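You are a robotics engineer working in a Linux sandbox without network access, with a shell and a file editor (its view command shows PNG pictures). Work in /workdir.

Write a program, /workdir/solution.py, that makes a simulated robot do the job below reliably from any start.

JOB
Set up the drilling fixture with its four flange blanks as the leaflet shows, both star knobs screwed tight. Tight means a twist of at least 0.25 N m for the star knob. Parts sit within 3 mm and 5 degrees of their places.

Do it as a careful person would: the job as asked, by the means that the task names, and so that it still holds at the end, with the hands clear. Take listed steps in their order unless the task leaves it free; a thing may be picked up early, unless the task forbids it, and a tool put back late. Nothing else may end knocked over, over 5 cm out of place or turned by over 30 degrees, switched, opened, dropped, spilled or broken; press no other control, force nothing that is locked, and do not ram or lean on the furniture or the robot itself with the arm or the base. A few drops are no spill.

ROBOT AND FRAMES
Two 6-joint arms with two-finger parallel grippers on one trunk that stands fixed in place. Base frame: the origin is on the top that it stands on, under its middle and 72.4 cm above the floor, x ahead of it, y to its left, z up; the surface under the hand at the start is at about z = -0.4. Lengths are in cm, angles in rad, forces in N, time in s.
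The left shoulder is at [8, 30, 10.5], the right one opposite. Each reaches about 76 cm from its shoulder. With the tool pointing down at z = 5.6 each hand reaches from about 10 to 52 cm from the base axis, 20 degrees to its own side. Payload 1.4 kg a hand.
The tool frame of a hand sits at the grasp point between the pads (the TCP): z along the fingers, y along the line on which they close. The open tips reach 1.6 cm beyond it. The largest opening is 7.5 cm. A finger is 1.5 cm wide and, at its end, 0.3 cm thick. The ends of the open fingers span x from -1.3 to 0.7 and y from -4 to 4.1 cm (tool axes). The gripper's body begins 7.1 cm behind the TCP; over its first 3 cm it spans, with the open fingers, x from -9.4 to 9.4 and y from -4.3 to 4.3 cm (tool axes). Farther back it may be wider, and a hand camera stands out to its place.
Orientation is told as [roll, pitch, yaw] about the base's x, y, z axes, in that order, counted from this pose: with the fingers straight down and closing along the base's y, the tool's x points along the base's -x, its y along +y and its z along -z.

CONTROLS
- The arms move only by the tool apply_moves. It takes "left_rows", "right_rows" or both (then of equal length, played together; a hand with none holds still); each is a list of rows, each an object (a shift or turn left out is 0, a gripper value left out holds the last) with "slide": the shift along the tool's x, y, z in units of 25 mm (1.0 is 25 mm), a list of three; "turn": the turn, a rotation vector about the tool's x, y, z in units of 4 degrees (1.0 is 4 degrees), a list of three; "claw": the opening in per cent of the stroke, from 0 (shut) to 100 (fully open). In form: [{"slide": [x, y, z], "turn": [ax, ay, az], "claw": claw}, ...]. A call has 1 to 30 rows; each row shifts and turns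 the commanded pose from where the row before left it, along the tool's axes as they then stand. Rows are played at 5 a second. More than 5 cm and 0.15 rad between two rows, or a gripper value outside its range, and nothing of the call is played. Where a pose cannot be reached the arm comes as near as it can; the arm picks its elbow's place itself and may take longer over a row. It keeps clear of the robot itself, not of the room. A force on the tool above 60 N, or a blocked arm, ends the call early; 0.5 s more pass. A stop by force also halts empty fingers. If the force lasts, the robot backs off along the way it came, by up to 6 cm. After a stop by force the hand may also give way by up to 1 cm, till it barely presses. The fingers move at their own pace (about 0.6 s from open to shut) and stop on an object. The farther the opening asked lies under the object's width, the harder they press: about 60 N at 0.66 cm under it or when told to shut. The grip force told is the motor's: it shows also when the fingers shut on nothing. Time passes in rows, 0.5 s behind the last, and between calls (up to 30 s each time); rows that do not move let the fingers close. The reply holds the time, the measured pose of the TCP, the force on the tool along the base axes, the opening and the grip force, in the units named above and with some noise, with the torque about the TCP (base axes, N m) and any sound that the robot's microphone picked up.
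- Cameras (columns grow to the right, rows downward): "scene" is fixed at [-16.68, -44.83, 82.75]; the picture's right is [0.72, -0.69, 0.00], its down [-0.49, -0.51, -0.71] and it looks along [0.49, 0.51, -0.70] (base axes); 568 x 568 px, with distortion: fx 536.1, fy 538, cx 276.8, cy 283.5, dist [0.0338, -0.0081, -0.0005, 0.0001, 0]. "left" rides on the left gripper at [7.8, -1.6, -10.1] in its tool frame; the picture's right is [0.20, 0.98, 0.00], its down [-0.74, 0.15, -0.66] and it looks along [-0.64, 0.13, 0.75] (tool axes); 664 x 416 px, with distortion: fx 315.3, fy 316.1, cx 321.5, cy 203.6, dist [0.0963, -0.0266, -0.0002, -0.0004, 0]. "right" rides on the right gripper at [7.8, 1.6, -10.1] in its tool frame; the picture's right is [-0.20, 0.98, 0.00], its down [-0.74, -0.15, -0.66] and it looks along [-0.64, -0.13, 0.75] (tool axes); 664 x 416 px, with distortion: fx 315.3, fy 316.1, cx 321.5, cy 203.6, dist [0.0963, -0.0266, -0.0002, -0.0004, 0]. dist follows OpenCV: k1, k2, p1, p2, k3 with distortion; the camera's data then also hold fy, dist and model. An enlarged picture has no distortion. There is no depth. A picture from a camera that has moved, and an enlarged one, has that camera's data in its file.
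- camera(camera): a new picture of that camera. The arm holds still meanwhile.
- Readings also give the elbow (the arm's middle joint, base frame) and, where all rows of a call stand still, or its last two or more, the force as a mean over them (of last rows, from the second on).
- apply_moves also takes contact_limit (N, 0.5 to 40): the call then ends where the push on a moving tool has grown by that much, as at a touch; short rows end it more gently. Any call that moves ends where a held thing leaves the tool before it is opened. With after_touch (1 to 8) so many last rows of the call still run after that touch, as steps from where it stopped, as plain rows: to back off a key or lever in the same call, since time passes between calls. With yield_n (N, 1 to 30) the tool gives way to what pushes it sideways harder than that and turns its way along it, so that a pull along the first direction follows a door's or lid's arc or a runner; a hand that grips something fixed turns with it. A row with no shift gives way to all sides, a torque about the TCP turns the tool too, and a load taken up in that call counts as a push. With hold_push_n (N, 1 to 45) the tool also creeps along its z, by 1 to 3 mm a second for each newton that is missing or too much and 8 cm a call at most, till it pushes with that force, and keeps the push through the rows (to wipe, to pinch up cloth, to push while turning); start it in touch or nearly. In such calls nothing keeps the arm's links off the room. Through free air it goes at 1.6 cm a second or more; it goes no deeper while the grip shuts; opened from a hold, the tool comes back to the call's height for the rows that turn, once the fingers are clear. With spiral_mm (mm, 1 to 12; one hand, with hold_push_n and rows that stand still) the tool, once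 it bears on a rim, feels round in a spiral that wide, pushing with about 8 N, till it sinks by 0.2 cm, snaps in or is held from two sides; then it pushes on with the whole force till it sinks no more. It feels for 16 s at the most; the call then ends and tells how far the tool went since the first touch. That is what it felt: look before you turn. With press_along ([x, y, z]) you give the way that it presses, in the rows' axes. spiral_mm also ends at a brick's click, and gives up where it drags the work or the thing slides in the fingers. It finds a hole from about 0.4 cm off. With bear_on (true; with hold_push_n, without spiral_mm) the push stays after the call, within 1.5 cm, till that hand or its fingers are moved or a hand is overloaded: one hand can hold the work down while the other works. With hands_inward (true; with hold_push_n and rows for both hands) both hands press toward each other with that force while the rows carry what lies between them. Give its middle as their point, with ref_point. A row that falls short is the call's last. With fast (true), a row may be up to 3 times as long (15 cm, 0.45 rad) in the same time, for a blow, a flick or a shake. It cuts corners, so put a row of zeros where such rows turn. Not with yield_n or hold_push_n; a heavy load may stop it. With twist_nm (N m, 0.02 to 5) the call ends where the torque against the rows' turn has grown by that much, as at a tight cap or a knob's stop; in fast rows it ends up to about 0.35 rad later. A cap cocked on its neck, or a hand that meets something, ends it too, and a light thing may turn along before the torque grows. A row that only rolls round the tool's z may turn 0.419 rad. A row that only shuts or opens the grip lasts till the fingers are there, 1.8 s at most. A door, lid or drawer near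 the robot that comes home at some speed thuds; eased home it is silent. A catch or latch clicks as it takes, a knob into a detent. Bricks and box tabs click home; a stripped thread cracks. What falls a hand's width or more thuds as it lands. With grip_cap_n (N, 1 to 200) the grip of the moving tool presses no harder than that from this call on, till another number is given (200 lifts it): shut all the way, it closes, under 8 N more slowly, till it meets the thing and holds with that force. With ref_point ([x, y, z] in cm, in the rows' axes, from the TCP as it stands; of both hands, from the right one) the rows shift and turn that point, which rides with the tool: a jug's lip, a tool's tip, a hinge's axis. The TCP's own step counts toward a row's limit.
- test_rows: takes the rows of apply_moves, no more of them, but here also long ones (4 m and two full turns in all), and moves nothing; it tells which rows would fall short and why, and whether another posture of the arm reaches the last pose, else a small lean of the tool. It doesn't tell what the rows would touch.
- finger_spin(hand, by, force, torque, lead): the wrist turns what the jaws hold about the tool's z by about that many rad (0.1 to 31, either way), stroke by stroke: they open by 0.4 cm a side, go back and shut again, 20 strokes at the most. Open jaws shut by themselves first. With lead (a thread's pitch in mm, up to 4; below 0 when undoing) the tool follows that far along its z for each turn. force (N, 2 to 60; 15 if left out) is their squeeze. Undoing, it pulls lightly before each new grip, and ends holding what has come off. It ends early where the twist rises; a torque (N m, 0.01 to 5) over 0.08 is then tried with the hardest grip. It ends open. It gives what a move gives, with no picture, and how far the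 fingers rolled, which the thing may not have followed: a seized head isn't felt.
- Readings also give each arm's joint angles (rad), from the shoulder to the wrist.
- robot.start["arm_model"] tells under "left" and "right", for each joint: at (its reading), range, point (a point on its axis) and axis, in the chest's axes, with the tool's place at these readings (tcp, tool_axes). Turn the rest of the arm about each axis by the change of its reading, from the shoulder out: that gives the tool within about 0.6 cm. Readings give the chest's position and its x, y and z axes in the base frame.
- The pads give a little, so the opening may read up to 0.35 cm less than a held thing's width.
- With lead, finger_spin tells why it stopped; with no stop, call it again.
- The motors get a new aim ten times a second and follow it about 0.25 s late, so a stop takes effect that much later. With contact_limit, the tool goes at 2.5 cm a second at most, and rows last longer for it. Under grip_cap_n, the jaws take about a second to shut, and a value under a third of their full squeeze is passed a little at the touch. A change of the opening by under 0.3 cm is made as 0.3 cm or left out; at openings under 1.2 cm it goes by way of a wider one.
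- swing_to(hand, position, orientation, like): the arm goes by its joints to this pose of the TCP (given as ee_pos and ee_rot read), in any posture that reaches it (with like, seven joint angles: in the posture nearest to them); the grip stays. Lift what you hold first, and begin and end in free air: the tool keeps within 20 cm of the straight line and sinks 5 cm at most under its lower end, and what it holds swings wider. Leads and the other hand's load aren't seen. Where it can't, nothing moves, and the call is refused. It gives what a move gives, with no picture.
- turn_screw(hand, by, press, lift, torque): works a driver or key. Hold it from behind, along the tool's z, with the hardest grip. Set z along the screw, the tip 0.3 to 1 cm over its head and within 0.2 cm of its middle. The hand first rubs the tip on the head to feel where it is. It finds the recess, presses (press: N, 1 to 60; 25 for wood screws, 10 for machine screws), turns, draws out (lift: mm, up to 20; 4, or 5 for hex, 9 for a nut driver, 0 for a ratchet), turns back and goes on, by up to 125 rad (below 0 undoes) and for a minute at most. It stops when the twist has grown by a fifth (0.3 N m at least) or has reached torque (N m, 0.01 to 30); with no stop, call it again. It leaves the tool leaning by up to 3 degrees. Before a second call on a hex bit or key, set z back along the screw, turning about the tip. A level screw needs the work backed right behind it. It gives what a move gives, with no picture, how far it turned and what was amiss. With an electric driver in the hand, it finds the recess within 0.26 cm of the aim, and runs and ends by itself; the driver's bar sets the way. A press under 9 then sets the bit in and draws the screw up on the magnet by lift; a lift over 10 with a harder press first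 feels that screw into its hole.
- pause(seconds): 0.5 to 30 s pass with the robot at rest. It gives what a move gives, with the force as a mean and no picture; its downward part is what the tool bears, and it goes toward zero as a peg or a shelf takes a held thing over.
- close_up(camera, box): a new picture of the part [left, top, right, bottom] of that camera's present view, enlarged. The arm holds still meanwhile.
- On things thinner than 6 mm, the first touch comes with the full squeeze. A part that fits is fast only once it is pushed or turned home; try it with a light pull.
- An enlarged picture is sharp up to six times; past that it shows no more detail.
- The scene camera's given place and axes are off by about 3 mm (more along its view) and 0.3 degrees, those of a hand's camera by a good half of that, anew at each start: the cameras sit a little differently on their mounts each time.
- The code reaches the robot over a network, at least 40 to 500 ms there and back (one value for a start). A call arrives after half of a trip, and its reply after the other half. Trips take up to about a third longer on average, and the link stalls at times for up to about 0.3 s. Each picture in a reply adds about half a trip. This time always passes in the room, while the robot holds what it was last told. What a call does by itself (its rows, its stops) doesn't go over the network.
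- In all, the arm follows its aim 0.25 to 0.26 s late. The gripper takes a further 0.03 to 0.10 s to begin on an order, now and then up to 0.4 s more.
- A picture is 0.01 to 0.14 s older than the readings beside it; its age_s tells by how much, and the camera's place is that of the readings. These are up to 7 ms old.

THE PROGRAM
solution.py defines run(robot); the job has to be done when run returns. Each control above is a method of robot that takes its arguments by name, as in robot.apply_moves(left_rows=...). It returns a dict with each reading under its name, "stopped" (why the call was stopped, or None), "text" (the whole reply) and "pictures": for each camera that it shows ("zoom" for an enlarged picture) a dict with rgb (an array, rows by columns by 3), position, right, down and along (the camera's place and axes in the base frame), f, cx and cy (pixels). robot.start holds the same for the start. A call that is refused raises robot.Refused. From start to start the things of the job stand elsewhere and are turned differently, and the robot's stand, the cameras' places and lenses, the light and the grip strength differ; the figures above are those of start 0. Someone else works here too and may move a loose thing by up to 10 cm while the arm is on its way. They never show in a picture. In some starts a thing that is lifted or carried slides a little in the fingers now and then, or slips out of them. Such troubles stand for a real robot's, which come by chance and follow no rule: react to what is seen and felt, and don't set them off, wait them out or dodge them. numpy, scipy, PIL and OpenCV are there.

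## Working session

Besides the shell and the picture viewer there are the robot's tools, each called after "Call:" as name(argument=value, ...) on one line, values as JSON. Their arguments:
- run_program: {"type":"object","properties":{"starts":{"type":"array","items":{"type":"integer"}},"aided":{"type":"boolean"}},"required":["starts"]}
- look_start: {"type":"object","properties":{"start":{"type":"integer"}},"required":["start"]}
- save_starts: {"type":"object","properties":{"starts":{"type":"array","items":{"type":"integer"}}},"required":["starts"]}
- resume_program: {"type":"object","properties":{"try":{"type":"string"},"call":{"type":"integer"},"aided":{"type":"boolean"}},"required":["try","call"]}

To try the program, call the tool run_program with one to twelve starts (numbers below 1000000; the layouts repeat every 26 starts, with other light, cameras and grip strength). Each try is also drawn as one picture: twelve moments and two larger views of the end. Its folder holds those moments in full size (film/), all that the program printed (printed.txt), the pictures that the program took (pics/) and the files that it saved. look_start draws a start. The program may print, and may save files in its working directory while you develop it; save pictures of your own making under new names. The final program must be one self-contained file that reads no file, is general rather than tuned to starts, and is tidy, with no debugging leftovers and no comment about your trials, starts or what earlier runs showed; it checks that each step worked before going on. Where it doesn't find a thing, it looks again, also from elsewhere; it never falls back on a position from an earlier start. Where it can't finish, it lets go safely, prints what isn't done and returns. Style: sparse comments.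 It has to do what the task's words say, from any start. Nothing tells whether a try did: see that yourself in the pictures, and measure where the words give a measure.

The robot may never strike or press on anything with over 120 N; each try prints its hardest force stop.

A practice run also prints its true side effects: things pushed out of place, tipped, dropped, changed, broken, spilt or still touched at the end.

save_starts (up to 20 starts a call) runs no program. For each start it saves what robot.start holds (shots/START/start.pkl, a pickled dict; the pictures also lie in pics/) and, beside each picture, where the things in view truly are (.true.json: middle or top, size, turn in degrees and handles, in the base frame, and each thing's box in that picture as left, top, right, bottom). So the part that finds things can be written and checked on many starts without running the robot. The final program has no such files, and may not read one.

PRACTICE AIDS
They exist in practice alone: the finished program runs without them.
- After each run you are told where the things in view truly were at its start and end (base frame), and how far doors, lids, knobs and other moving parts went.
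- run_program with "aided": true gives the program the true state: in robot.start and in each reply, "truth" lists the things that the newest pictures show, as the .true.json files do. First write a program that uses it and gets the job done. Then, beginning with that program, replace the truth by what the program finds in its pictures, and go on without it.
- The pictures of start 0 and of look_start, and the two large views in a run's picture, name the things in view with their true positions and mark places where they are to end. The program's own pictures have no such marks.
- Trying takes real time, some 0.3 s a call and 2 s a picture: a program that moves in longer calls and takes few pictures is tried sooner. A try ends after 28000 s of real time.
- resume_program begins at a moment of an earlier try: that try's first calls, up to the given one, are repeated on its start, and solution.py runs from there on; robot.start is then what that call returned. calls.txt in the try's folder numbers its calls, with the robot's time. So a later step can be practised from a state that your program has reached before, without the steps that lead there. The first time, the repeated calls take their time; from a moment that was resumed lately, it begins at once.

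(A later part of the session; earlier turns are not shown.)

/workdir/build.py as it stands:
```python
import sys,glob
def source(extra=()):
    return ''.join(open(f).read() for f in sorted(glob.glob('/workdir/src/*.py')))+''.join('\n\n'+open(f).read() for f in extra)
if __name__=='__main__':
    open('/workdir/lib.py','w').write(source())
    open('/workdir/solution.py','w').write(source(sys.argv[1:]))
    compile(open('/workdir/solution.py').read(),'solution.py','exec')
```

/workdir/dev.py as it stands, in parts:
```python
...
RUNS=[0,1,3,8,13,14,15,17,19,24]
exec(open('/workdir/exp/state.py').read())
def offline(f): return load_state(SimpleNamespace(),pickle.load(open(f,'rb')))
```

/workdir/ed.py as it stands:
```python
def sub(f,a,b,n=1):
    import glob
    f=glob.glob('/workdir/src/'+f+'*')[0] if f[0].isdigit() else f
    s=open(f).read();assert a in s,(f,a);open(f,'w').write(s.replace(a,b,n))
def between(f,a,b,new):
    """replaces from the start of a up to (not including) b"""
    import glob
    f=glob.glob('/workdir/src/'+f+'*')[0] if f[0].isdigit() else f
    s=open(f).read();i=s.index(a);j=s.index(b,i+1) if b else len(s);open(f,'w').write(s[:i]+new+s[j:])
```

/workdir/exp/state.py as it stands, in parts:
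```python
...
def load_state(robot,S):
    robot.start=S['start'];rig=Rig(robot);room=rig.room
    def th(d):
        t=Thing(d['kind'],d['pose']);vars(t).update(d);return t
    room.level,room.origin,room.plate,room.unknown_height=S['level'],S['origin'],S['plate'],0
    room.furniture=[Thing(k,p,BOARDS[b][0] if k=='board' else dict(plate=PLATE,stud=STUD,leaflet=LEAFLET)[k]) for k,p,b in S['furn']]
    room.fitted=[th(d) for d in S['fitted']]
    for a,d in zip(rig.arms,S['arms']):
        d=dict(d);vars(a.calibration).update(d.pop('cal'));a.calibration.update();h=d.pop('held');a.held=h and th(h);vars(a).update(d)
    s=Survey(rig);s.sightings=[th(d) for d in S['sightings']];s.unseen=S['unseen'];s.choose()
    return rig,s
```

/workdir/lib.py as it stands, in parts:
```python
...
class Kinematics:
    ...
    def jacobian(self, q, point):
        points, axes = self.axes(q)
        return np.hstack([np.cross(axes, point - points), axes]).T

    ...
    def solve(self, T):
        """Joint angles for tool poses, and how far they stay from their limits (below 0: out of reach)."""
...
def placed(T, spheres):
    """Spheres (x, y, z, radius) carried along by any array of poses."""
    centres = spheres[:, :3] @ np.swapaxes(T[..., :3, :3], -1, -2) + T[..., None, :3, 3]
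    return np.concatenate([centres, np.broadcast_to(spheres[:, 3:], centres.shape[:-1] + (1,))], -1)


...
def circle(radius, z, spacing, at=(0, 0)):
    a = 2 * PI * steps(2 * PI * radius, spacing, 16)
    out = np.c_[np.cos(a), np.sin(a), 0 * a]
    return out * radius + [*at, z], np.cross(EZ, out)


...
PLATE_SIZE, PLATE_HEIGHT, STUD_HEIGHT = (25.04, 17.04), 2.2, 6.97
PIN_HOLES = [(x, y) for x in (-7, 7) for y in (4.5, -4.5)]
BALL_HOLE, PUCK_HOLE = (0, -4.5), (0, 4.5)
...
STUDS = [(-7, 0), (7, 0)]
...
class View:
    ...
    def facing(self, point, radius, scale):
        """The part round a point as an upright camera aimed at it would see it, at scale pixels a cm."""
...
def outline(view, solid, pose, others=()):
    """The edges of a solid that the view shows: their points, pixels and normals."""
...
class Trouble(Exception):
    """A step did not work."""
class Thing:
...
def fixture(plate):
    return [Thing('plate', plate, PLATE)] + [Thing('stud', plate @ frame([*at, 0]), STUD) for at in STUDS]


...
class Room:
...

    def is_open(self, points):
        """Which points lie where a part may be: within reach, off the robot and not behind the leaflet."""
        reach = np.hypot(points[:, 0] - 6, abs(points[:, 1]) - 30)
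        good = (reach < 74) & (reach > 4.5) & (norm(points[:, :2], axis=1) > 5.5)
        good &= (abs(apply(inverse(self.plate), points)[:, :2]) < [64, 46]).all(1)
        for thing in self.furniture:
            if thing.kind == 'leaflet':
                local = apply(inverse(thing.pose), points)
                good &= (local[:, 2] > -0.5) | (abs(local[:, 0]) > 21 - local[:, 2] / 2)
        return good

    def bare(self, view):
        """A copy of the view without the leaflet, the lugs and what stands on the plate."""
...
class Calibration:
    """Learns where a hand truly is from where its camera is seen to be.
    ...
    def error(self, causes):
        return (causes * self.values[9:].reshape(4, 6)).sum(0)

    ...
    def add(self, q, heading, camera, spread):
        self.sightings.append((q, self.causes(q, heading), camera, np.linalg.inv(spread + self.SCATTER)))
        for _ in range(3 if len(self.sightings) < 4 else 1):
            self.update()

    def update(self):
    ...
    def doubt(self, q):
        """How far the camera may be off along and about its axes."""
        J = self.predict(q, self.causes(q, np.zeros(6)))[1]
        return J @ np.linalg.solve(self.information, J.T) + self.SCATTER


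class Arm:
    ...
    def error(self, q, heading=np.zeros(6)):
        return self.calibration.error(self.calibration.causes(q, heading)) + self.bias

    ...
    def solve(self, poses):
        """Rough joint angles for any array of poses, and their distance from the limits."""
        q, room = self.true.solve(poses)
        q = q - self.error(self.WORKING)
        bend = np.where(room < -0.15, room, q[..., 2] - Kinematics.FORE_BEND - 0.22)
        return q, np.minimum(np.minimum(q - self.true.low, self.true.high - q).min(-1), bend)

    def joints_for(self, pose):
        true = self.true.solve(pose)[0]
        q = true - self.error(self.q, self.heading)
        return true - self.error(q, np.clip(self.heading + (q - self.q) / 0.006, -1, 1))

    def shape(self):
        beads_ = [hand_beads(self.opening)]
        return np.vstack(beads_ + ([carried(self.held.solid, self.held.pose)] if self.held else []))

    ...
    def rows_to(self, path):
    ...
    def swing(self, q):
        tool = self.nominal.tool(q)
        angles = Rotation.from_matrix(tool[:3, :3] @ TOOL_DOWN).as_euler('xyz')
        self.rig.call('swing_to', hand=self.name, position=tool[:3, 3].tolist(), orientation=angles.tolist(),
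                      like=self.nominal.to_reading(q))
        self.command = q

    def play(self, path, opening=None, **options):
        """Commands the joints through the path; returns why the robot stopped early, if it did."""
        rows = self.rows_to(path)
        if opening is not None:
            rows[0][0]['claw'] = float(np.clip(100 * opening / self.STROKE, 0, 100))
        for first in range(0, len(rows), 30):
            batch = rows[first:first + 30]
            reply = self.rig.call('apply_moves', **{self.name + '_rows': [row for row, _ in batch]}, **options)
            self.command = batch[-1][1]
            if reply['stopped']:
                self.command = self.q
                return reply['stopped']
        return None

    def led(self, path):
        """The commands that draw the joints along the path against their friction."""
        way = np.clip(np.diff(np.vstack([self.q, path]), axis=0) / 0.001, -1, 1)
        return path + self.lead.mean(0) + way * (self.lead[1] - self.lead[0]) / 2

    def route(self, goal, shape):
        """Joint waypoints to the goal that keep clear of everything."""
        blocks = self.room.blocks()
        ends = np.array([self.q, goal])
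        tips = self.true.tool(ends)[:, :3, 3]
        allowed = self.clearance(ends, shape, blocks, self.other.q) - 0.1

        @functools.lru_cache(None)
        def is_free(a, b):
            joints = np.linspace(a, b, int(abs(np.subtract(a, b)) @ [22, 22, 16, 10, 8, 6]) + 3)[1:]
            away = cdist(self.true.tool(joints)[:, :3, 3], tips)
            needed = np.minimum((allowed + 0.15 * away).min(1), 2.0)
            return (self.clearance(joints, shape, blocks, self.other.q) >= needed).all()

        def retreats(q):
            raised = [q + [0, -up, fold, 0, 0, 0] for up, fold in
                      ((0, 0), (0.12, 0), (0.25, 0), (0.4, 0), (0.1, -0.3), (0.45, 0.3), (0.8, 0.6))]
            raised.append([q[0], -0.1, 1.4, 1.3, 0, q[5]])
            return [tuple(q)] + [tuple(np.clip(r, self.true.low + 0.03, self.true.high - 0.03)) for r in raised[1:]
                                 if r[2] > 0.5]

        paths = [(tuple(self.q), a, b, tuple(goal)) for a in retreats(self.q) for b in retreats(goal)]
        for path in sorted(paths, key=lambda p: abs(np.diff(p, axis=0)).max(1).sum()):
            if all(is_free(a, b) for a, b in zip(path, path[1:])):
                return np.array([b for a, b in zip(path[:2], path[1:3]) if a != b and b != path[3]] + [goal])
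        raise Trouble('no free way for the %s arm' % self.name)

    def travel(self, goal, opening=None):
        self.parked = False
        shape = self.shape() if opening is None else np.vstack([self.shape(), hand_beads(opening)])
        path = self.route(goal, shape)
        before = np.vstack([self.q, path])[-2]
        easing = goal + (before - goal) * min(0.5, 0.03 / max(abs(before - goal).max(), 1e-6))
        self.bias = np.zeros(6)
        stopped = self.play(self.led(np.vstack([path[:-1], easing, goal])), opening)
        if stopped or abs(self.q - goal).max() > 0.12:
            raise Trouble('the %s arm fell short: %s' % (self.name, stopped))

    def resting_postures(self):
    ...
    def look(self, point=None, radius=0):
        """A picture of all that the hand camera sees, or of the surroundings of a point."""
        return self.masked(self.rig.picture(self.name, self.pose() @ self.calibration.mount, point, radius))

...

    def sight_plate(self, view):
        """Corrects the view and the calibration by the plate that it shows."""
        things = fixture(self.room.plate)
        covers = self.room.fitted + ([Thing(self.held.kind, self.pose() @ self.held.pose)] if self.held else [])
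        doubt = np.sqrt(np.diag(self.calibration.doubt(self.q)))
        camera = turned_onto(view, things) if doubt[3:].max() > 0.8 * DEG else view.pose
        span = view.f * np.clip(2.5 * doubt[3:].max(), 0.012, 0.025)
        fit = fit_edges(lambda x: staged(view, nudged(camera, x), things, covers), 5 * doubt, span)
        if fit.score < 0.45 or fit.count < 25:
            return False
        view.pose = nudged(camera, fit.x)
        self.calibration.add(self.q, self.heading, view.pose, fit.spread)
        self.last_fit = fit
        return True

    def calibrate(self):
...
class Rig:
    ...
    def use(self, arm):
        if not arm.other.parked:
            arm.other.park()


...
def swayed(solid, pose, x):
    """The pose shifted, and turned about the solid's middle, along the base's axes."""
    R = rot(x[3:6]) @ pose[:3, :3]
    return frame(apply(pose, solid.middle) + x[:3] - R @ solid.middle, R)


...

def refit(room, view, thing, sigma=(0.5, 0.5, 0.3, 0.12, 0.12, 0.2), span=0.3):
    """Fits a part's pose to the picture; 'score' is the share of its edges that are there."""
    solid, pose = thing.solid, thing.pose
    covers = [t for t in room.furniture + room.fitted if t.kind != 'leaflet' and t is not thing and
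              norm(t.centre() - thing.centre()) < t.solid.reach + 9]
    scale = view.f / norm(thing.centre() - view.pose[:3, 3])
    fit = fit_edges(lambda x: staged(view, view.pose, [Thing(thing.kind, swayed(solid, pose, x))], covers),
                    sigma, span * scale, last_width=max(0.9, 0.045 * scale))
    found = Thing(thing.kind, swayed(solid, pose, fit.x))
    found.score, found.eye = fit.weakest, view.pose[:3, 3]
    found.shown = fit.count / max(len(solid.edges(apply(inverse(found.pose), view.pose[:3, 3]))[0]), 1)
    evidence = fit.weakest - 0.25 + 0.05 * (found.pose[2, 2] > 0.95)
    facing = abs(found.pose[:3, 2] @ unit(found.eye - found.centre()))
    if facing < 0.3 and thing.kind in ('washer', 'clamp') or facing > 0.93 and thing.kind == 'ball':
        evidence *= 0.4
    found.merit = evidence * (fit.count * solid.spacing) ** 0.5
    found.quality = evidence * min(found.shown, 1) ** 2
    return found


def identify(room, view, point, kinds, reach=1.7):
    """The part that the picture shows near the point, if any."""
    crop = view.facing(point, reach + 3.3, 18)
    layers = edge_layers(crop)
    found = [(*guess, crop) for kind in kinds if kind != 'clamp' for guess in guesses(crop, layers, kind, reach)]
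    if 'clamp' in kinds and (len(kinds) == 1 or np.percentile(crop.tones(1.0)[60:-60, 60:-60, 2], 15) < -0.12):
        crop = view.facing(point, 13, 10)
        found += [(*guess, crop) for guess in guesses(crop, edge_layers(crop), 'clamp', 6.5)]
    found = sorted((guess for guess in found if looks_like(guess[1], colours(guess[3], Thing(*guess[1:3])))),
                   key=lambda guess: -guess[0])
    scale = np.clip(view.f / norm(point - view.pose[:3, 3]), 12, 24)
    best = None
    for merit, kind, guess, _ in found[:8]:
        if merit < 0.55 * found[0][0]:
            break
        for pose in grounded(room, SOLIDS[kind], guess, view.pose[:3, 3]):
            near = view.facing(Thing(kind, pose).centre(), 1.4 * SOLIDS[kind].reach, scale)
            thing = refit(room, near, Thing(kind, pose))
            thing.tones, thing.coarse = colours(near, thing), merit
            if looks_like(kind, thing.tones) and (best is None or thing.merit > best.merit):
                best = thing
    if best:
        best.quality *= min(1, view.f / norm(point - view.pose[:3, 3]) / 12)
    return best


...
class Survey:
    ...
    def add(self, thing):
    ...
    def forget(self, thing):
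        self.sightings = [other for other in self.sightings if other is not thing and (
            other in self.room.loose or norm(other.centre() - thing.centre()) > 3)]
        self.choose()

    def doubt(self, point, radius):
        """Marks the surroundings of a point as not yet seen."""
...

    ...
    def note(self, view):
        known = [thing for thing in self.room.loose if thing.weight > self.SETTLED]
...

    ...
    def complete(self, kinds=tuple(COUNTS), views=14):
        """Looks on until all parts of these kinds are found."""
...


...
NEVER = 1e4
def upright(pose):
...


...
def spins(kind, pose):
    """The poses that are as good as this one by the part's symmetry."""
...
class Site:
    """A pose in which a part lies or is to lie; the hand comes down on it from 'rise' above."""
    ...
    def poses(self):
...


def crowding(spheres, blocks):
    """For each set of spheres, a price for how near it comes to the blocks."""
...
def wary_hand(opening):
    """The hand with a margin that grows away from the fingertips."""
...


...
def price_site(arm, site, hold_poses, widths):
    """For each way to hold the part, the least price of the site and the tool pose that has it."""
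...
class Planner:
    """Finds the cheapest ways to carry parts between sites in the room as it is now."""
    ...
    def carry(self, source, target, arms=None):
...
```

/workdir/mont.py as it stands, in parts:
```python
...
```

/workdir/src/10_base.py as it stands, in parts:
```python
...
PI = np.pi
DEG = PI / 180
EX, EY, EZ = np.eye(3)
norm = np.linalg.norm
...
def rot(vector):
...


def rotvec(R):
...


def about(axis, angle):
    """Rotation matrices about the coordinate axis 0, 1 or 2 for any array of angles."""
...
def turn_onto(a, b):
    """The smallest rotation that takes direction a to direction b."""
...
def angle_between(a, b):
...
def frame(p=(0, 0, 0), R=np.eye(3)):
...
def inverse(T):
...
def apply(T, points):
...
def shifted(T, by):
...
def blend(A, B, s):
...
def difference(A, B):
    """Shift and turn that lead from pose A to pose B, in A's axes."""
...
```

```bash
cd /workdir && cat > src/85_handle.py <<'E'


# ---------------------------------------------------------------- handling the parts

GRIP_FORCE = 30
STAND_OFF = 0.6


class Seat(Site):
    """A part's place on the fixture; it slides there by 'depth' from where it first engages."""

    def __init__(self, plate, kind, at, height, depth):
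        super().__init__(kind, plate @ frame([*at, height], about(2, PI / 2)), depth + 1.5)
        self.depth = depth


def nearest(poses, to):
    return poses[np.einsum('kij,ij->k', poses[:, :3, :3], to[:3, :3]).argmax()]


def resting(thing):
    """The part's pose, freed of a tilt that is only the fit's scatter."""
    pose = thing.pose
    if thing.kind in ('washer', 'spring') and pose[2, 2] < -0.3:
        pose = pose @ frame(2 * thing.solid.middle, about(0, PI))
    return swayed(thing.solid, pose, np.r_[0, 0, 0, rotvec(turn_onto(pose[:3, 2], EZ))]) if pose[2, 2] > 0.955 else pose


def spot(survey, arm, thing):
    """Looks at a loose part from close by and brings its pose up to date."""
    room, centre = arm.room, thing.centre()
    view = room.bare(arm.look(centre, thing.solid.reach + 3.5))
    found = identify(room, view, centre, [thing.kind], 2.2)
    if found is None or found.score < 0.42 or found.shown < 0.25:
        survey.forget(thing)
        survey.doubt(centre, 10)
        survey.note(arm.look())
        raise Trouble('the %s is not where it was' % thing.kind)
    moved = norm(found.centre() - centre) + 5 * angle_between(resting(found)[:3, 2], resting(thing)[:3, 2])
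    thing.pose, thing.eye, thing.quality, thing.weight = found.pose, found.eye, found.quality, max(thing.weight, 0.6)
    return moved


def pick(survey, move):
    arm, thing, rise = move.arm, move.source.thing, move.source.rise * EZ
    blocks = arm.room.blocks(without=[thing])
    opening = min((min(move.width + extra, arm.STROKE) for extra in (1.0, 1.4, 2.0)),
                  key=lambda o: crowding(placed(move.tool[None], wary_hand(o)), blocks)[0] - o)
    arm.rig.use(arm)
    arm.travel(arm.joints_for(shifted(move.tool, rise)), opening)
    if spot(survey, arm, thing) > 1.2:
        raise Trouble('the %s lies otherwise than planned for' % thing.kind)
    tool = nearest(spins(thing.kind, resting(thing)) @ inverse(move.hold), move.tool)
    arm.glide([shifted(tool, 0.8 * rise), shifted(tool, 0.9 * EZ)])
    try:
        if spot(survey, arm, thing) > 1.0:
            raise Trouble('the %s has moved' % thing.kind)
        tool = nearest(spins(thing.kind, resting(thing)) @ inverse(move.hold), tool)
        arm.settle(tool, 0.12)
        arm.grip(0, grip_cap_n=GRIP_FORCE)
        if abs(arm.opening + 0.1 - move.width) > 0.45:
            arm.grip(opening)
            raise Trouble('the fingers missed the %s' % thing.kind)
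        arm.held = Thing(thing.kind, inverse(arm.pose()) @ tool @ move.hold)
        arm.held.pose[1, 3] = 0
        survey.forget(thing)
    finally:
        arm.glide([shifted(tool, rise)])
    measure_held(arm)


def measure_held(arm):
    """Finds out how the part sits between the fingers."""
    held = arm.held
    if arm.opening < 0.8:
        raise Trouble('the %s has slipped out' % held.kind)
    view = arm.look(apply(arm.pose(), held.centre()), 1.3 * held.solid.reach + 1)
    view.pose = arm.calibration.mount
    near = view.facing(held.centre(), held.solid.reach + 1, 40)
    found = refit(near, held, (), (0.3, 0.05, 0.3, 0.03, 0.12, 0.03), 0.25, 1.0)
    if found.score < 0.3:
        raise Trouble('the %s does not show between the fingers' % held.kind)
    held.pose = found.pose
    return found


def misfit(arm, seat, above):
    """Shift and turn, in the base's axes, from the held part to a pose above its seat."""
    part = arm.pose() @ arm.held.pose
    R = nearest(seat.poses(), part)[:3, :3] if seat.kind == 'clamp' else upright(part)[:3, :3]
    return np.r_[seat.pose[:3, 3] + above * EZ - part[:3, 3], rotvec(R @ part[:3, :3].T)]


def tool_over(arm, seat, above):
    part, off = arm.pose() @ arm.held.pose, misfit(arm, seat, above)
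    return frame(part[:3, 3] + off[:3], rot(off[3:]) @ part[:3, :3]) @ inverse(arm.held.pose)


def line_up(arm, seat):
    """Sets the joints so that lowering the shoulder alone takes the part into its seat's mouth.

    Joints move in jerks, so the last errors are left to those with the shortest levers.
    """
    allowed = np.array([0.035, 0.035, 1, 0.02, 0.02, 0.02 if seat.kind == 'clamp' else 1])
    for attempt in range(12):
        off = misfit(arm, seat, seat.depth)
        J = arm.true.jacobian(arm.q + arm.error(arm.q, arm.heading), (arm.pose() @ arm.held.pose)[:3, 3])
        swept = (np.eye(6) - np.outer(J[:, 1] / J[2, 1], np.eye(6)[2])) / (allowed * (1 + attempt / 8))[:, None]
        if norm(swept @ off) < 1.2 and off[2] < -0.1:
            return
        step = np.zeros(6)
        for joints in ([5], [3, 5], [4, 5], [3, 4, 5], [0, 3, 4, 5], [2, 3, 4, 5], [0, 2, 3, 4, 5]):
            A = swept @ J[:, joints]
            x = np.linalg.solve(A.T @ A + np.eye(len(joints)) / 0.15 ** 2, A.T @ swept @ off)
            if norm(swept @ off - A @ x) < 0.8 and abs(x).max() < 0.06:
                break
        step[joints] = x
        gap = J[2] @ step - off[2]
        if not 0.25 < gap < 1.0:
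            step[1] = (STAND_OFF - gap) / J[2, 1]
        arm.move([arm.q + step])
        arm.sight_plate(arm.look(), learn=False)


def lower_shoulder(arm, by):
    tip = (arm.pose() @ arm.held.pose)[:3, 3]
    step = -by / arm.true.jacobian(arm.q, tip)[2, 1] * np.eye(6)[1]
    arm.play(arm.led(arm.q + np.outer([0.3, 0.6, 0.85, 1], step)))


def engage(arm, seat):
    """Brings the held part into the mouth of its seat."""
    price, tool = price_site(arm, seat, arm.held.pose[None], np.array([arm.opening]))
    if price[0] >= NEVER:
        raise Trouble('the %s cannot be fitted as it is held' % seat.kind)
    arm.travel(arm.joints_for(shifted(tool[0], seat.rise * EZ)))
    arm.sight_plate(arm.look())
    for _ in range(5):
        measure_held(arm)
        arm.glide([tool_over(arm, seat, seat.depth + STAND_OFF)])
        arm.sight_plate(arm.look(), learn=False)
        line_up(arm, seat)
        for push in (0.5, 0.9):
            lower_shoulder(arm, push - misfit(arm, seat, seat.depth)[2])
            if misfit(arm, seat, seat.depth)[2] > 0.3:
                return
        arm.glide([shifted(arm.pose(), 0.9 * EZ)])
    raise Trouble('the %s does not find its seat' % seat.kind)


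def let_go(arm, rise):
    arm.grip(min(arm.opening + 1.1, arm.STROKE))
    held, arm.held = arm.held, None
    thing = Thing(held.kind, arm.pose() @ held.pose)
    arm.glide([shifted(arm.pose(), rise * EZ)])
    return thing


def fit(arm, seat):
    engage(arm, seat)
    for push in (0.05, 0.5):
        arm.glide([tool_over(arm, seat, -push)], step=0.5, free=False)
        if misfit(arm, seat, 0)[2] > -0.15:
            break
    let_go(arm, max(seat.rise, 3))
    thing = Thing(seat.kind, seat.pose)
    arm.sight_plate(arm.look(), learn=False)
    near = arm.look(thing.centre(), thing.solid.reach + 1.5).facing(thing.centre(), thing.solid.reach + 1, 30)
    found = refit(near, thing, arm.room.near(thing), (0.1, 0.1, 0.3, 0.03, 0.03, 0.1), 0.25)
    arm.room.fitted.append(thing)
    return found
E
cat > src/90_job.py <<'E'


# ---------------------------------------------------------------- the job

# The leaflet's steps: part, places, height above the plate, way from first engagement to there.
STEPS = [('pin', PIN_HOLES, -1.4, 1.4), ('ball', [BALL_HOLE], -1.4, 1.4), ('puck', [PUCK_HOLE], -1.4, 1.4),
         ('spring', STUDS, 0, STUD_HEIGHT), ('flange', PIN_HOLES, 1.0, 1.3), ('clamp', STUDS, 3.2, STUD_HEIGHT - 3.8),
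         ('washer', STUDS, 5.1, STUD_HEIGHT - 5.1), ('knob', STUDS, 5.9, STUD_HEIGHT - 5.9)]


def site_of(thing):
    top = apply(thing.pose, thing.solid.hull)[:, 2].max() - thing.centre()[2]
    return Site(thing.kind, resting(thing), max(top + 1.8, 4.5), thing)


def next_move(rig, seats):
    planner = Planner(rig)
    sources = [site_of(thing) for thing in rig.room.loose if thing.kind == seats[0].kind]
    moves = [[planner.carry(source, seat) for seat in seats] for source in sources]
    pairs = zip(*linear_sum_assignment([[min(move.price, 40) for move in row] for row in moves]))
    return min((moves[i][j] for i, j in pairs), key=lambda move: move.price + 2 * move.arm.parked)
E
cat > /tmp/p.py <<'E'
import sys;sys.path.insert(0,'/workdir')
from ed import *
between('70',"def refit(room","    scale = view.f / norm(thing.centre()",'''def refit(view, thing, covers, sigma=(0.5, 0.5, 0.3, 0.12, 0.12, 0.2), span=0.3, last_width=None):
    """Fits a part's pose to the picture; 'score' is the share of its edges that are there."""
    solid, pose = thing.solid, thing.pose
''')
sub('70',"last_width=max(0.9, 0.045 * scale)","last_width=last_width or max(0.9, 0.045 * scale)")
sub('70',"refit(room, near, Thing(kind, pose))","refit(near, Thing(kind, pose), room.near(Thing(kind, pose)))")
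sub('50',"    def is_open(self",'''    def near(self, thing):
        """The fixed things that may hide some of this one."""
        return [other for other in self.furniture + self.fitted if other.kind != 'leaflet' and other is not thing and
                norm(other.centre() - thing.centre()) < other.solid.reach + 9]

    def is_open(self''')
between('60',"    def play(self","    def route(self",'''    def play(self, path, opening=None, **options):
        """Commands the joints through the path; returns why the robot stopped early, if it did."""
        rows = self.rows_to(path)
        if opening is not None:
            rows[0][0]['claw'] = float(np.clip(100 * opening / self.STROKE, 0, 100))
        for first in range(0, len(rows), 30):
            batch, ends = zip(*rows[first:first + 30])
            reply = self.rig.call('apply_moves', **{self.name + '_rows': list(batch)}, **options)
            self.command = ends[-1]
            if reply['stopped']:
                self.swing(self.q)
                return reply['stopped']
        return None

    def led(self, path):
        """The commands that draw the joints along the path against their friction."""
        way = np.clip(np.diff(np.vstack([self.q, path]), axis=0) / 0.001, -1, 1)
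        commands = path + self.lead.mean(0) + way * (self.lead[1] - self.lead[0]) / 2
        return np.clip(commands, self.true.low + 0.002, self.true.high - 0.002)

    def move(self, path, opening=None):
        """Takes the joints through free air, and learns from where they stop how far to lead them."""
        start, last = self.q, np.diff(np.vstack([self.q, path]), axis=0)[-1]
        stopped = self.play(self.led(np.array(path)), opening)
        if stopped or abs(self.q - path[-1]).max() > 0.12:
            raise Trouble('the %s arm fell short: %s' % (self.name, stopped))
        for j in np.flatnonzero(abs(last) > 0.001):
            share = 0.35 if abs(self.q[j] - start[j]) > 0.0015 else 0.7
            self.lead[int(last[j] > 0), j] += share * np.clip(path[-1][j] - self.q[j], -0.008, 0.008)
        self.lead = np.clip(self.lead, np.outer([-2.2, 0.2], self.FRICTION), np.outer([-0.2, 2.2], self.FRICTION))

    def line(self, poses, step):
        path = []
        for a, b in zip([self.pose(), *poses], poses):
            d = difference(a, b)
            count = int(max(norm(d[:3]) / step, norm(d[3:]) / 0.12)) + 1
            path += [self.joints_for(blend(a, b, (k + 1) / count)) for k in range(count)]
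        return np.array(path)

    def glide(self, poses, step=1.0, free=True):
        """Takes the hand along straight lines through the poses."""
        path = self.line(poses, step)
        if free:
            self.move(path)
        elif self.play(self.led(path)):
            raise Trouble('the %s hand was stopped' % self.name)

    def settle(self, pose, allowed):
        self.glide([pose], 0.4)
        for _ in range(3):
            if norm(self.pose()[:3, 3] - pose[:3, 3]) > allowed:
                step = self.joints_for(pose) - self.q
                self.move([self.q + step * (abs(step) * [35, 35, 30, 22, 16, 4] > allowed / 2)])

    def grip(self, opening, **options):
        self.play([self.q + self.lead.mean(0)] * 3, opening, **options)

''')
sub('60',"""        stopped = self.play(self.led(np.vstack([path[:-1], easing, goal])), opening)
        if stopped or abs(self.q - goal).max() > 0.12:
            raise Trouble('the %s arm fell short: %s' % (self.name, stopped))
""","""        self.move(np.vstack([path[:-1], easing, goal]), opening)
""")
sub('60',"def sight_plate(self, view):","def sight_plate(self, view, learn=True):")
sub('60',"""        self.calibration.add(self.q, self.heading, view.pose, fit.spread)
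        self.last_fit = fit
        return True
""","""        if learn:
            self.calibration.add(self.q, self.heading, view.pose, fit.spread)
            self.bias = np.zeros(6)
        camera, scatter = self.pose() @ self.calibration.mount, 4 * Calibration.SCATTER
        step = scatter @ np.linalg.solve(scatter + fit.spread / 4, difference(camera, view.pose))
        J = self.true.jacobian(self.q + self.error(self.q, self.heading), camera[:3, 3])
        self.bias = self.bias + np.linalg.solve(J, np.kron(np.eye(2), camera[:3, :3]) @ step)
        return fit
""")
sub('60',"""        if fit.score < 0.45 or fit.count < 25:
            return False
""","""        if fit.score < 0.45 or fit.count < 25:
            return None
""")
open('/workdir/exp/dbg.py','w').write('''class Dbg:
    """Logs calls and overlays while developing."""
    def __init__(s,rig):
        s.rig=rig;s.f=open('log.txt','w',buffering=1);s.n=0;s.time=0;s.k=0;s.truth=[];s.fits=[];os.makedirs('ov',exist_ok=True);np.set_printoptions(precision=3,suppress=True,linewidth=200)
        call=rig.call
        def spy(c,**k):
            r=call(c,**k);s.n+=1;s.time=r.get('time',s.time);s.truth=r.get('truth',s.truth)
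            if 'time' in r: s.reply=r
            if r.get('stopped'): s.log('STOP',r['stopped'])
            for l in r.get('text','').split('\\n'):
                if 'sound' in l.lower() or 'microphone' in l.lower(): s.log('SOUND',l[:150])
            return r
        rig.call=spy
    def log(s,*a): print('[%d %.0f]'%(s.n,s.time),*a,file=s.f)
    def show(s,view,things,text):
        sc=240/max(view.rgb.shape[:2]) if view.rgb.shape[0]==view.rgb.shape[1] else 1
        im=cv2.resize((255*(view.rgb[...,::-1]/255.)**.7).astype(np.uint8),None,fx=sc,fy=sc,interpolation=cv2.INTER_CUBIC)
        for t,c in things:
            for u in (outline(view,t.solid,t.pose,[(o.solid,o.pose) for o in c])[1]+.5)*sc-.5: cv2.circle(im,tuple(np.round(u*16).astype(int)),10,(0,255,0),-1,cv2.LINE_AA,4)
        t='%d %s'%(s.n,text);cv2.putText(im,t,(2,11),0,.4,(0,0,0),3);cv2.putText(im,t,(2,11),0,.4,(255,255,255),1)
        cv2.imwrite('ov/%04d_%s.jpg'%(s.n,text.split()[0]),im)
    def wrap(s,name,before=None,after=None,owner=None):
        f=getattr(owner,name) if owner else globals()[name]
        def g(*a,**k):
            if before: before(*a,**k)
            r=f(*a,**k)
            if after: after(r,*a,**k)
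            return r
        if owner: setattr(owner,name,g)
        else: globals()[name]=g
    def hook(s):
        L=s.log;mm=lambda e:np.r_[e[:3]*10,e[3:]/DEG].round(1)
        def rf(r,view,thing,covers,*a,**k): r._v=(view,covers);s.last=r
        s.wrap('refit',after=rf)
        def sh(r,tag):
            v,c=vars(r).pop('_v');s.show(v,[(r,c)],'%s %s %.2f %.1f'%(tag,r.kind,r.score,r.shown));s.fits.append(dict(n=s.n,tag=tag,kind=r.kind,pose=r.pose,png=cv2.imencode('.png',v.rgb)[1],free=cv2.imencode('.png',v.free)[1],f=v.f,c=v.centre,vpose=v.pose))
        def idf(r,room,view,point,kinds,*a):
            if len(kinds)==1 and a:
                if r: L('  spot',r.kind,'%.2f %.2f'%(r.score,r.shown),'moved',(r.centre()-point).round(2),'tilt %.0f'%(angle_between(r.pose[:3,2],EZ)/DEG),'low %.2f'%(apply(r.pose,r.solid.hull)[:,2].min()-room.level));sh(r,'spot')
                else: s.show(view,[],'spot none')
            elif r: vars(r).pop('_v',0)
        s.wrap('identify',after=idf)
        lean=lambda h:np.arctan2(-h[0,2],-h[2,2])/DEG
        def pk(sv,m): s.move=m;L('PICK',m.source.kind,m.arm.name,m.source.centre().round(1),'lean %.0f w %.1f price %.1f'%(lean(m.hold),m.width,m.price),'->',apply(inverse(s.rig.room.plate),m.target.centre()).round(1))
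        s.wrap('pick',before=pk)
        def mh0(arm): s.h0=arm.held.pose
        def mh(r,arm): L('  held %.2f %.2f'%(s.last.score,s.last.shown),'change',mm(np.r_[arm.held.pose[:3,3]-s.h0[:3,3],rotvec(arm.held.pose[:3,:3]@s.h0[:3,:3].T)]),'vs plan',(10*(arm.held.pose[:3,3]-s.move.hold[:3,3])).round(1),'open',arm.opening);sh(s.last,'held')
        s.wrap('measure_held',mh0,mh)
        s.wrap('settle',after=lambda r,a,p,t:L('  settle',mm(difference(p,a.pose()))),owner=Arm)
        def sp0(a,view,**k): s.p0=a.pose()
        def sp(r,a,view,**k):
            if not s.rig.room.unknown_height:
                L('    plate',r and '%.2f %d'%(r.score,r.count),'corr',mm(difference(s.p0,a.pose())),*(['off',mm(misfit(a,s.seat,s.seat.depth))] if a.held and getattr(s,'seat',0) else []))
                if not r or k.get('learn',True): s.show(view,[(t,s.rig.room.fitted) for t in fixture(s.rig.room.plate)],'plate')
        s.wrap('sight_plate',sp0,sp,owner=Arm)
        def en(a,seat): s.seat=seat
        s.wrap('engage',en)
        def ls(r,a,by): L('  lowered %.2f'%by,mm(misfit(a,s.seat,s.seat.depth)),'F',s.reply[a.name+'_contact_force'])
        s.wrap('lower_shoulder',after=ls)
        s.sh=sh;s.mm=mm
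''')
open('/workdir/exp/e7.py','w').write('''import glob
def run(robot):
    cv2.setNumThreads(1);t0=time.time();n=os.getcwd().split('start')[-1].split('_')[0]
    rig,survey=load_state(robot,pickle.load(open('/workdir/runs/012_start%s/state.pkl'%n,'rb')));D=Dbg(rig);D.hook();room=rig.room
    def lg(a,rise):
        a.sight_plate(a.look(),learn=False);measure_held(a);D.log('  SEATED',a.held.kind,D.mm(misfit(a,D.seat,0)),'tool',(10*misfit(a,D.seat,0)[:3]@a.pose()[:3,:3]).round(1))
    D.wrap('let_go',lg)
    try:
        for kind,ats,z,d in STEPS[:5]:
            seats=[Seat(room.plate,kind,at,z,d) for at in ats]
            for _ in range(len(seats)+2):
                if not seats: break
                survey.complete([kind]);m=next_move(rig,seats)
                if m.price>50: print('no move',kind);break
                try: pick(survey,m)
                except Trouble as e:
                    D.log('TROUBLE',e);print(e)
                    if m.arm.held: raise
                    continue
                f=fit(m.arm,m.target);seats.remove(m.target);D.log('  DONE %.2f %.2f'%(f.score,f.shown),D.mm(difference(m.target.pose,f.pose)));D.sh(f,'done')
    except Exception: print(traceback.format_exc()[-400:])
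    pickle.dump(D.fits,open('fits.pkl','wb'));print('real',round(time.time()-t0))
''')
E
python /tmp/p.py; python build.py exp/state.py exp/dbg.py exp/e7.py; tail -2 runs/012_start0/calls.txt | cut -c1-200
```

```text
40 92.2 s close_up
41 95.4 s close_up
```

Call:
resume_program(try="012_start0", call=41, aided=true)

```text
start 0: the program ran to its end; ended at 168 s after 90 calls; force stops 0; side effects: fx locator1 is still touched; picture: runs/013_start0/film.png
truly, at the start (base frame, cm): locating pin middle [50.4, 10.5, 1.4], turned 160.0 degrees; flange blank middle [11.5, -0.6, 0.7], turned 161.0 degrees; locating pin middle [30.3, 31.0, 1.4], turned -128.0 degrees; flange blank middle [28.1, -28.5, 0.7], turned 54.0 degrees; locating pin middle [36.5, 26.2, 1.4], turned -31.0 degrees; flange blank middle [14.0, 18.2, 0.7], turned 75.0 degrees; locating pin middle [14.1, 35.1, 1.4], turned 143.0 degrees; flange blank middle [25.5, -12.8, 0.7], turned -48.0 degrees; tooling ball middle [44.4, 55.7, 2.2], turned 151.0 degrees; brass setting puck middle [46.8, -4.1, 1.5], turned -139.0 degrees; lift spring middle [43.8, 25.1, 1.1], turned -43.0 degrees; bridge clamp middle [45.1, -29.0, 0.5], turned 86.0 degrees; thick washer middle [57.3, 35.8, 0.0], turned -159.0 degrees; lift spring middle [27.1, 38.0, 1.1], turned 179.0 degrees; bridge clamp middle [7.8, -10.9, 0.5], turned 112.0 degrees; thick washer middle [19.0, 24.2, 0.0], turned 125.0 degrees
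truly, at the end (base frame, cm): locating pin middle [50.4, 10.5, 1.4], turned 160.0 degrees; flange blank middle [11.5, -0.6, 0.7], turned 161.0 degrees; locating pin middle [39.2, 1.9, 4.6], turned -161.0 degrees; flange blank middle [28.1, -28.5, 0.7], turned 54.0 degrees; locating pin middle [36.5, 26.2, 1.4], turned -31.0 degrees; flange blank middle [14.0, 18.2, 0.7], turned 75.0 degrees; locating pin middle [14.1, 35.1, 1.4], turned 143.0 degrees; flange blank middle [25.5, -12.8, 0.7], turned -48.0 degrees; tooling ball middle [44.4, 55.7, 2.2], turned 151.0 degrees; brass setting puck middle [46.8, -4.1, 1.5], turned -139.0 degrees; lift spring middle [43.8, 25.1, 1.1], turned -43.0 degrees; bridge clamp middle [45.1, -29.0, 0.5], turned 86.0 degrees; thick washer middle [57.3, 35.8, 0.0], turned -159.0 degrees; lift spring middle [27.1, 38.0, 1.1], turned 179.0 degrees; bridge clamp middle [7.8, -10.9, 0.5], turned 112.0 degrees; thick washer middle [19.0, 24.2, 0.0], turned 125.0 degrees
the pin lies otherwise than planned for
arget);D.log('  DONE %.2f %.2f'%(f.score,f.shown),D.mm(difference(m.target.pose,f.pose)));D.sh(f,'done')
  File "solution.py", line 1810, in fit
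    engage(arm, seat)
    ~~~~~~^^^^^^^^^^^
  File "solution.py", line 1890, in g
    r=f(*a,**k)
  File "solution.py", line 1798, in engage
    raise Trouble('the %s does not find its seat' % seat.kind)
<run_path>.Trouble: the pin does not find its seat

real 103
```

```bash
cd /workdir && cat runs/013_start0/log.txt | head -50; cat > ov.py <<'E'
# ov.py dir first last [pattern]: montage of the overlays
import sys,glob,cv2,os
from mont import mont
F=[f for f in sorted(glob.glob(f'runs/{sys.argv[1]}/ov/*{sys.argv[4] if len(sys.argv)>4 else ""}.jpg')) if int(sys.argv[2])<=int(os.path.basename(f)[:4])<=int(sys.argv[3])]
I=[cv2.imread(f) for f in F];I=[cv2.resize(i,None,fx=240/i.shape[0],fy=240/i.shape[0],interpolation=cv2.INTER_AREA) for i in I]
import numpy as np
rows=[[]]
for i in I:
    if sum(j.shape[1] for j in rows[-1])+i.shape[1]>1700: rows.append([])
    rows[-1].append(i)
W=max(sum(j.shape[1] for j in r) for r in rows)
cv2.imwrite('/tmp/a.png',np.vstack([np.hstack(r+[np.zeros((240,W-sum(j.shape[1] for j in r),3),np.uint8)]) for r in rows]))
E
python ov.py 013_start0 0 30
```

```text
[0 0] PICK pin left [29.6 31.2  1.3] lean 7 w 3.1 price 1.9 -> [7.  4.5 0.5]
[2 100]   spot pin 0.82 1.00 moved [-1.77  0.38 -0.08] tilt 0 low 0.11
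[2 100] TROUBLE the pin lies otherwise than planned for
[2 100] PICK pin left [27.9 31.5  1.2] lean 7 w 3.1 price 1.9 -> [7.  4.5 0.5]
[4 104]   spot pin 0.84 1.00 moved [0.03 0.15 0.03] tilt 0 low 0.13
[6 105]   spot pin 0.81 1.00 moved [-0.15 -0.11 -0.21] tilt 0 low -0.07
[9 109]   settle [-0.2  0.3  0.2  0.  -0.2  0.1]
[12 112]   held 0.68 0.76 change [-2.1 -0.1  0.5 -0.  -0.4  0. ] vs plan [-2.  -0.1  0.1] open 3.1
[14 115]     plate None corr [0. 0. 0. 0. 0. 0.] off [  3.7   1.1 -15.6   0.1  -0.2   0. ]
[15 115]   held 0.63 0.78 change [ 0.6  0.1  0.  -0.2 -0.1  0. ] vs plan [-1.4  0.   0.1] open 3.1
[17 117]     plate None corr [0. 0. 0. 0. 0. 0.] off [ 0.7 -0.4 -7.3  0.   0.  -0. ]
[19 118]     plate None corr [0. 0. 0. 0. 0. 0.] off [-2.4  1.3 -7.5  0.4  0.7  0. ]
[21 119]     plate None corr [0. 0. 0. 0. 0. 0.] off [-1.1  1.1 -7.5  0.3  0.5  0. ]
[22 121]   lowered 1.25 [ 0.9  0.   1.7 -0.6 -0.6  0. ] F [-2.9, 3.6, 0.3]
[23 122]   lowered 0.73 [ 0.9 -0.1  1.6 -0.6 -0.6 -0. ] F [-2.3, 0.4, 1.3]
[25 123]   held 0.65 0.77 change [ 0.   0.  -0.1 -0.1 -0.1  0. ] vs plan [-1.3  0.1 -0. ] open 3.1
[27 124]     plate None corr [0. 0. 0. 0. 0. 0.] off [ 0.4 -1.6 -3.2 -0.4 -0.6  0. ]
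[29 125]     plate None corr [0. 0. 0. 0. 0. 0.] off [-0.8  0.3 -1.7 -0.2 -0.3  0. ]
[31 126]     plate None corr [0. 0. 0. 0. 0. 0.] off [ 1.6 -1.3 -1.9 -0.5 -0.8 -0. ]
[33 128]     plate None corr [0. 0. 0. 0. 0. 0.] off [ 1.4 -0.4 -2.1 -0.4 -0.7 -0. ]
[35 129]     plate None corr [0. 0. 0. 0. 0. 0.] off [ 0.5 -0.3 -2.3 -0.4 -0.5 -0. ]
[37 130]     plate None corr [0. 0. 0. 0. 0. 0.] off [-2.1  1.1 -3.7  0.1  0.1  0. ]
[39 131]     plate None corr [0. 0. 0. 0. 0. 0.] off [-2.   1.2 -3.7  0.1  0.1  0. ]
[41 132]     plate None corr [0. 0. 0. 0. 0. 0.] off [-0.6  1.  -3.6  0.  -0.2 -0. ]
[42 134]   lowered 0.86 [ 0.   0.2  1.2 -0.4 -0.7 -0. ] F [-2.3, 0.8, 0.6]
[43 135]   lowered 0.78 [ 0.2  0.3  1.5 -0.5 -0.7  0. ] F [-4.8, 3.6, 1.9]
[45 136]   held 0.68 0.76 change [ 0. -0. -0.  0.  0. -0.] vs plan [-1.3  0.  -0.1] open 3.1
[47 137]     plate None corr [0. 0. 0. 0. 0. 0.] off [ 3.1 -2.7 -0.5 -0.7 -1.1  0. ]
[49 138]     plate None corr [0. 0. 0. 0. 0. 0.] off [ 0.1  0.1 -3.1  0.1 -0.3  0. ]
[51 140]     plate None corr [0. 0. 0. 0. 0. 0.] off [-1.7  1.6 -2.6  0.3  0.2  0. ]
[53 141]     plate None corr [0. 0. 0. 0. 0. 0.] off [-0.9  0.2 -2.4  0.1 -0.1 -0. ]
[55 142]     plate None corr [0. 0. 0. 0. 0. 0.] off [ 1.9 -1.4 -3.  -0.3 -0.6  0. ]
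[57 143]     plate None corr [0. 0. 0. 0. 0. 0.] off [-0.7  0.5 -2.5  0.1 -0.1 -0. ]
[58 145]   lowered 0.75 [-1.   0.7  1.3 -0.1 -0.3 -0. ] F [-1.8, 1.6, 0.2]
[59 146]   lowered 0.77 [-0.8  0.9  1.8 -0.2 -0.4 -0. ] F [-4.2, 3.9, 2.5]
[61 147]   held 0.66 0.76 change [-0.   0.  -0.  -0.  -0.1  0. ] vs plan [-1.4  0.1 -0.1] open 3.1
[63 148]     plate None corr [0. 0. 0. 0. 0. 0.] off [ 1.6 -0.3 -2.9 -0.4 -0.5 -0. ]
[65 149]     plate None corr [0. 0. 0. 0. 0. 0.] off [-1.6  0.7 -2.5 -0.   0.   0. ]
[67 150]     plate None corr [0. 0. 0. 0. 0. 0.] off [ 0.8 -0.3 -2.3 -0.4 -0.5  0. ]
[69 152]     plate None corr [0. 0. 0. 0. 0. 0.] off [-0.3 -0.  -3.4 -0.2 -0.2  0. ]
[70 153]   lowered 0.84 [-0.3 -0.7  0.9 -0.5 -0.5 -0. ] F [-0.9, 0.6, -0.4]
[71 155]   lowered 0.81 [-0.2 -0.8  1.6 -0.6 -0.6  0. ] F [-1.0, 1.0, 2.1]
[73 156]   held 0.64 0.76 change [ 0.   0.  -0.  -0.  -0.1  0. ] vs plan [-1.4  0.1 -0.1] open 3.1
[75 157]     plate None corr [0. 0. 0. 0. 0. 0.] off [ 3.  -1.2 -1.2 -0.7 -0.9  0. ]
[77 158]     plate None corr [0. 0. 0. 0. 0. 0.] off [-1.4  0.2 -3.3 -0.1  0.1  0. ]
[79 159]     plate None corr [0. 0. 0. 0. 0. 0.] off [ 1.4 -1.  -3.  -0.4 -0.5  0. ]
[81 160]     plate None corr [0. 0. 0. 0. 0. 0.] off [ 0.7 -0.9 -2.8 -0.4 -0.4 -0. ]
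[83 161]     plate None corr [0. 0. 0. 0. 0. 0.] off [-2.   0.8 -2.7  0.   0.1 -0. ]
[85 163]     plate None corr [0. 0. 0. 0. 0. 0.] off [-1.4  1.1 -2.8  0.1  0.  -0. ]
[87 164]     plate None corr [0. 0. 0. 0. 0. 0.] off [-0.2 -0.1 -2.9 -0.1 -0.3 -0. ]
```

View /tmp/a.png

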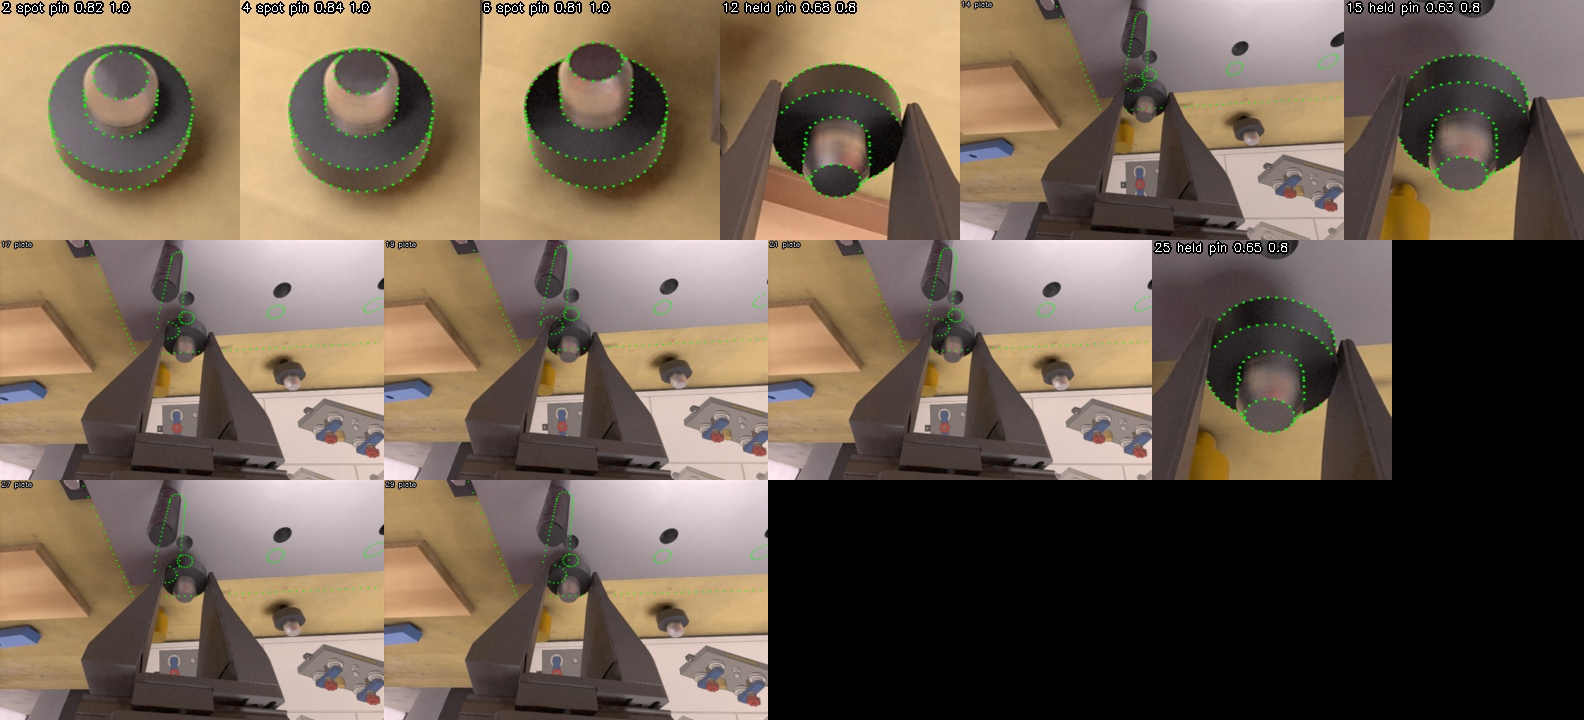

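```bash
cd /workdir && cat > /tmp/p.py <<'E'
import sys;sys.path.insert(0,'/workdir')
from ed import *
sub('/workdir/exp/state.py',"a.calibration.update();","a.true.base=a.nominal.base+a.calibration.values[:3];")
sub('/workdir/exp/dbg.py',"        s.sh=sh","""        s.moves=[]
        def pl0(a,path,*x,**k): s.m0=dict(n=s.n,arm=a.name,q0=a.q,c0=a.command,cmd=np.array(path),lead=a.lead.copy(),want=vars(s).pop('want',None),held=bool(a.held))
        s.wrap('play',pl0,lambda r,a,*x,**k:s.moves.append(dict(s.m0,q1=a.q)),owner=Arm)
        s.wrap('move',lambda a,path,*x:setattr(s,'want',np.array(path)),owner=Arm)
        s.sh=sh""")
sub('/workdir/exp/e7.py',"print('real'","pickle.dump(D.moves,open('moves.pkl','wb'));print('real'")
sub('/workdir/exp/e7.py',"[-400:]","[-200:]")
E
python /tmp/p.py; python build.py exp/state.py exp/dbg.py exp/e7.py
```

```text
(no output)
```

Call:
resume_program(try="012_start0", call=41, aided=true)

```text
start 0: the program ran to its end; ended at 180 s after 102 calls; force stops 0; side effects: fx locator0 is still touched; picture: runs/014_start0/film.png
truly, at the start (base frame, cm): locating pin middle [50.4, 10.5, 1.4], turned 160.0 degrees; flange blank middle [11.5, -0.6, 0.7], turned 161.0 degrees; locating pin middle [30.3, 31.0, 1.4], turned -128.0 degrees; flange blank middle [28.1, -28.5, 0.7], turned 54.0 degrees; locating pin middle [36.5, 26.2, 1.4], turned -31.0 degrees; flange blank middle [14.0, 18.2, 0.7], turned 75.0 degrees; locating pin middle [14.1, 35.1, 1.4], turned 143.0 degrees; flange blank middle [25.5, -12.8, 0.7], turned -48.0 degrees; tooling ball middle [44.4, 55.7, 2.2], turned 151.0 degrees; brass setting puck middle [46.8, -4.1, 1.5], turned -139.0 degrees; lift spring middle [43.8, 25.1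, 1.1], turned -43.0 degrees; bridge clamp middle [45.1, -29.0, 0.5], turned 86.0 degrees; thick washer middle [57.3, 35.8, 0.0], turned -159.0 degrees; lift spring middle [27.1, 38.0, 1.1], turned 179.0 degrees; bridge clamp middle [7.8, -10.9, 0.5], turned 112.0 degrees; thick washer middle [19.0, 24.2, 0.0], turned 125.0 degrees
truly, at the end (base frame, cm): locating pin middle [40.9, 16.1, 4.4], turned 158.0 degrees; flange blank middle [11.5, -0.6, 0.7], turned 161.0 degrees; locating pin middle [37.6, 2.6, 2.2], turned -158.0 degrees; flange blank middle [28.1, -28.5, 0.7], turned 54.0 degrees; locating pin middle [36.5, 26.2, 1.4], turned -31.0 degrees; flange blank middle [14.0, 18.2, 0.7], turned 75.0 degrees; locating pin middle [14.1, 35.1, 1.4], turned 143.0 degrees; flange blank middle [25.5, -12.8, 0.7], turned -48.0 degrees; tooling ball middle [44.4, 55.7, 2.2], turned 151.0 degrees; brass setting puck middle [46.8, -4.1, 1.5], turned -139.0 degrees; lift spring middle [43.8, 25.1, 1.1], turned -43.0 degrees; bridge clamp middle [45.1, -29.0, 0.5], turned 86.0 degrees; thick washer middle [57.3, 35.8, 0.0], turned -159.0 degrees; lift spring middle [27.1, 38.0, 1.1], turned 179.0 degrees; bridge clamp middle [7.8, -10.9, 0.5], turned 112.0 degrees; thick washer middle [19.0, 24.2, 0.0], turned 125.0 degrees
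ution.py", line 1890, in g
    r=f(*a,**k)
  File "solution.py", line 1798, in engage
    raise Trouble('the %s does not find its seat' % seat.kind)
<run_path>.Trouble: the pin does not find its seat

real 125
```

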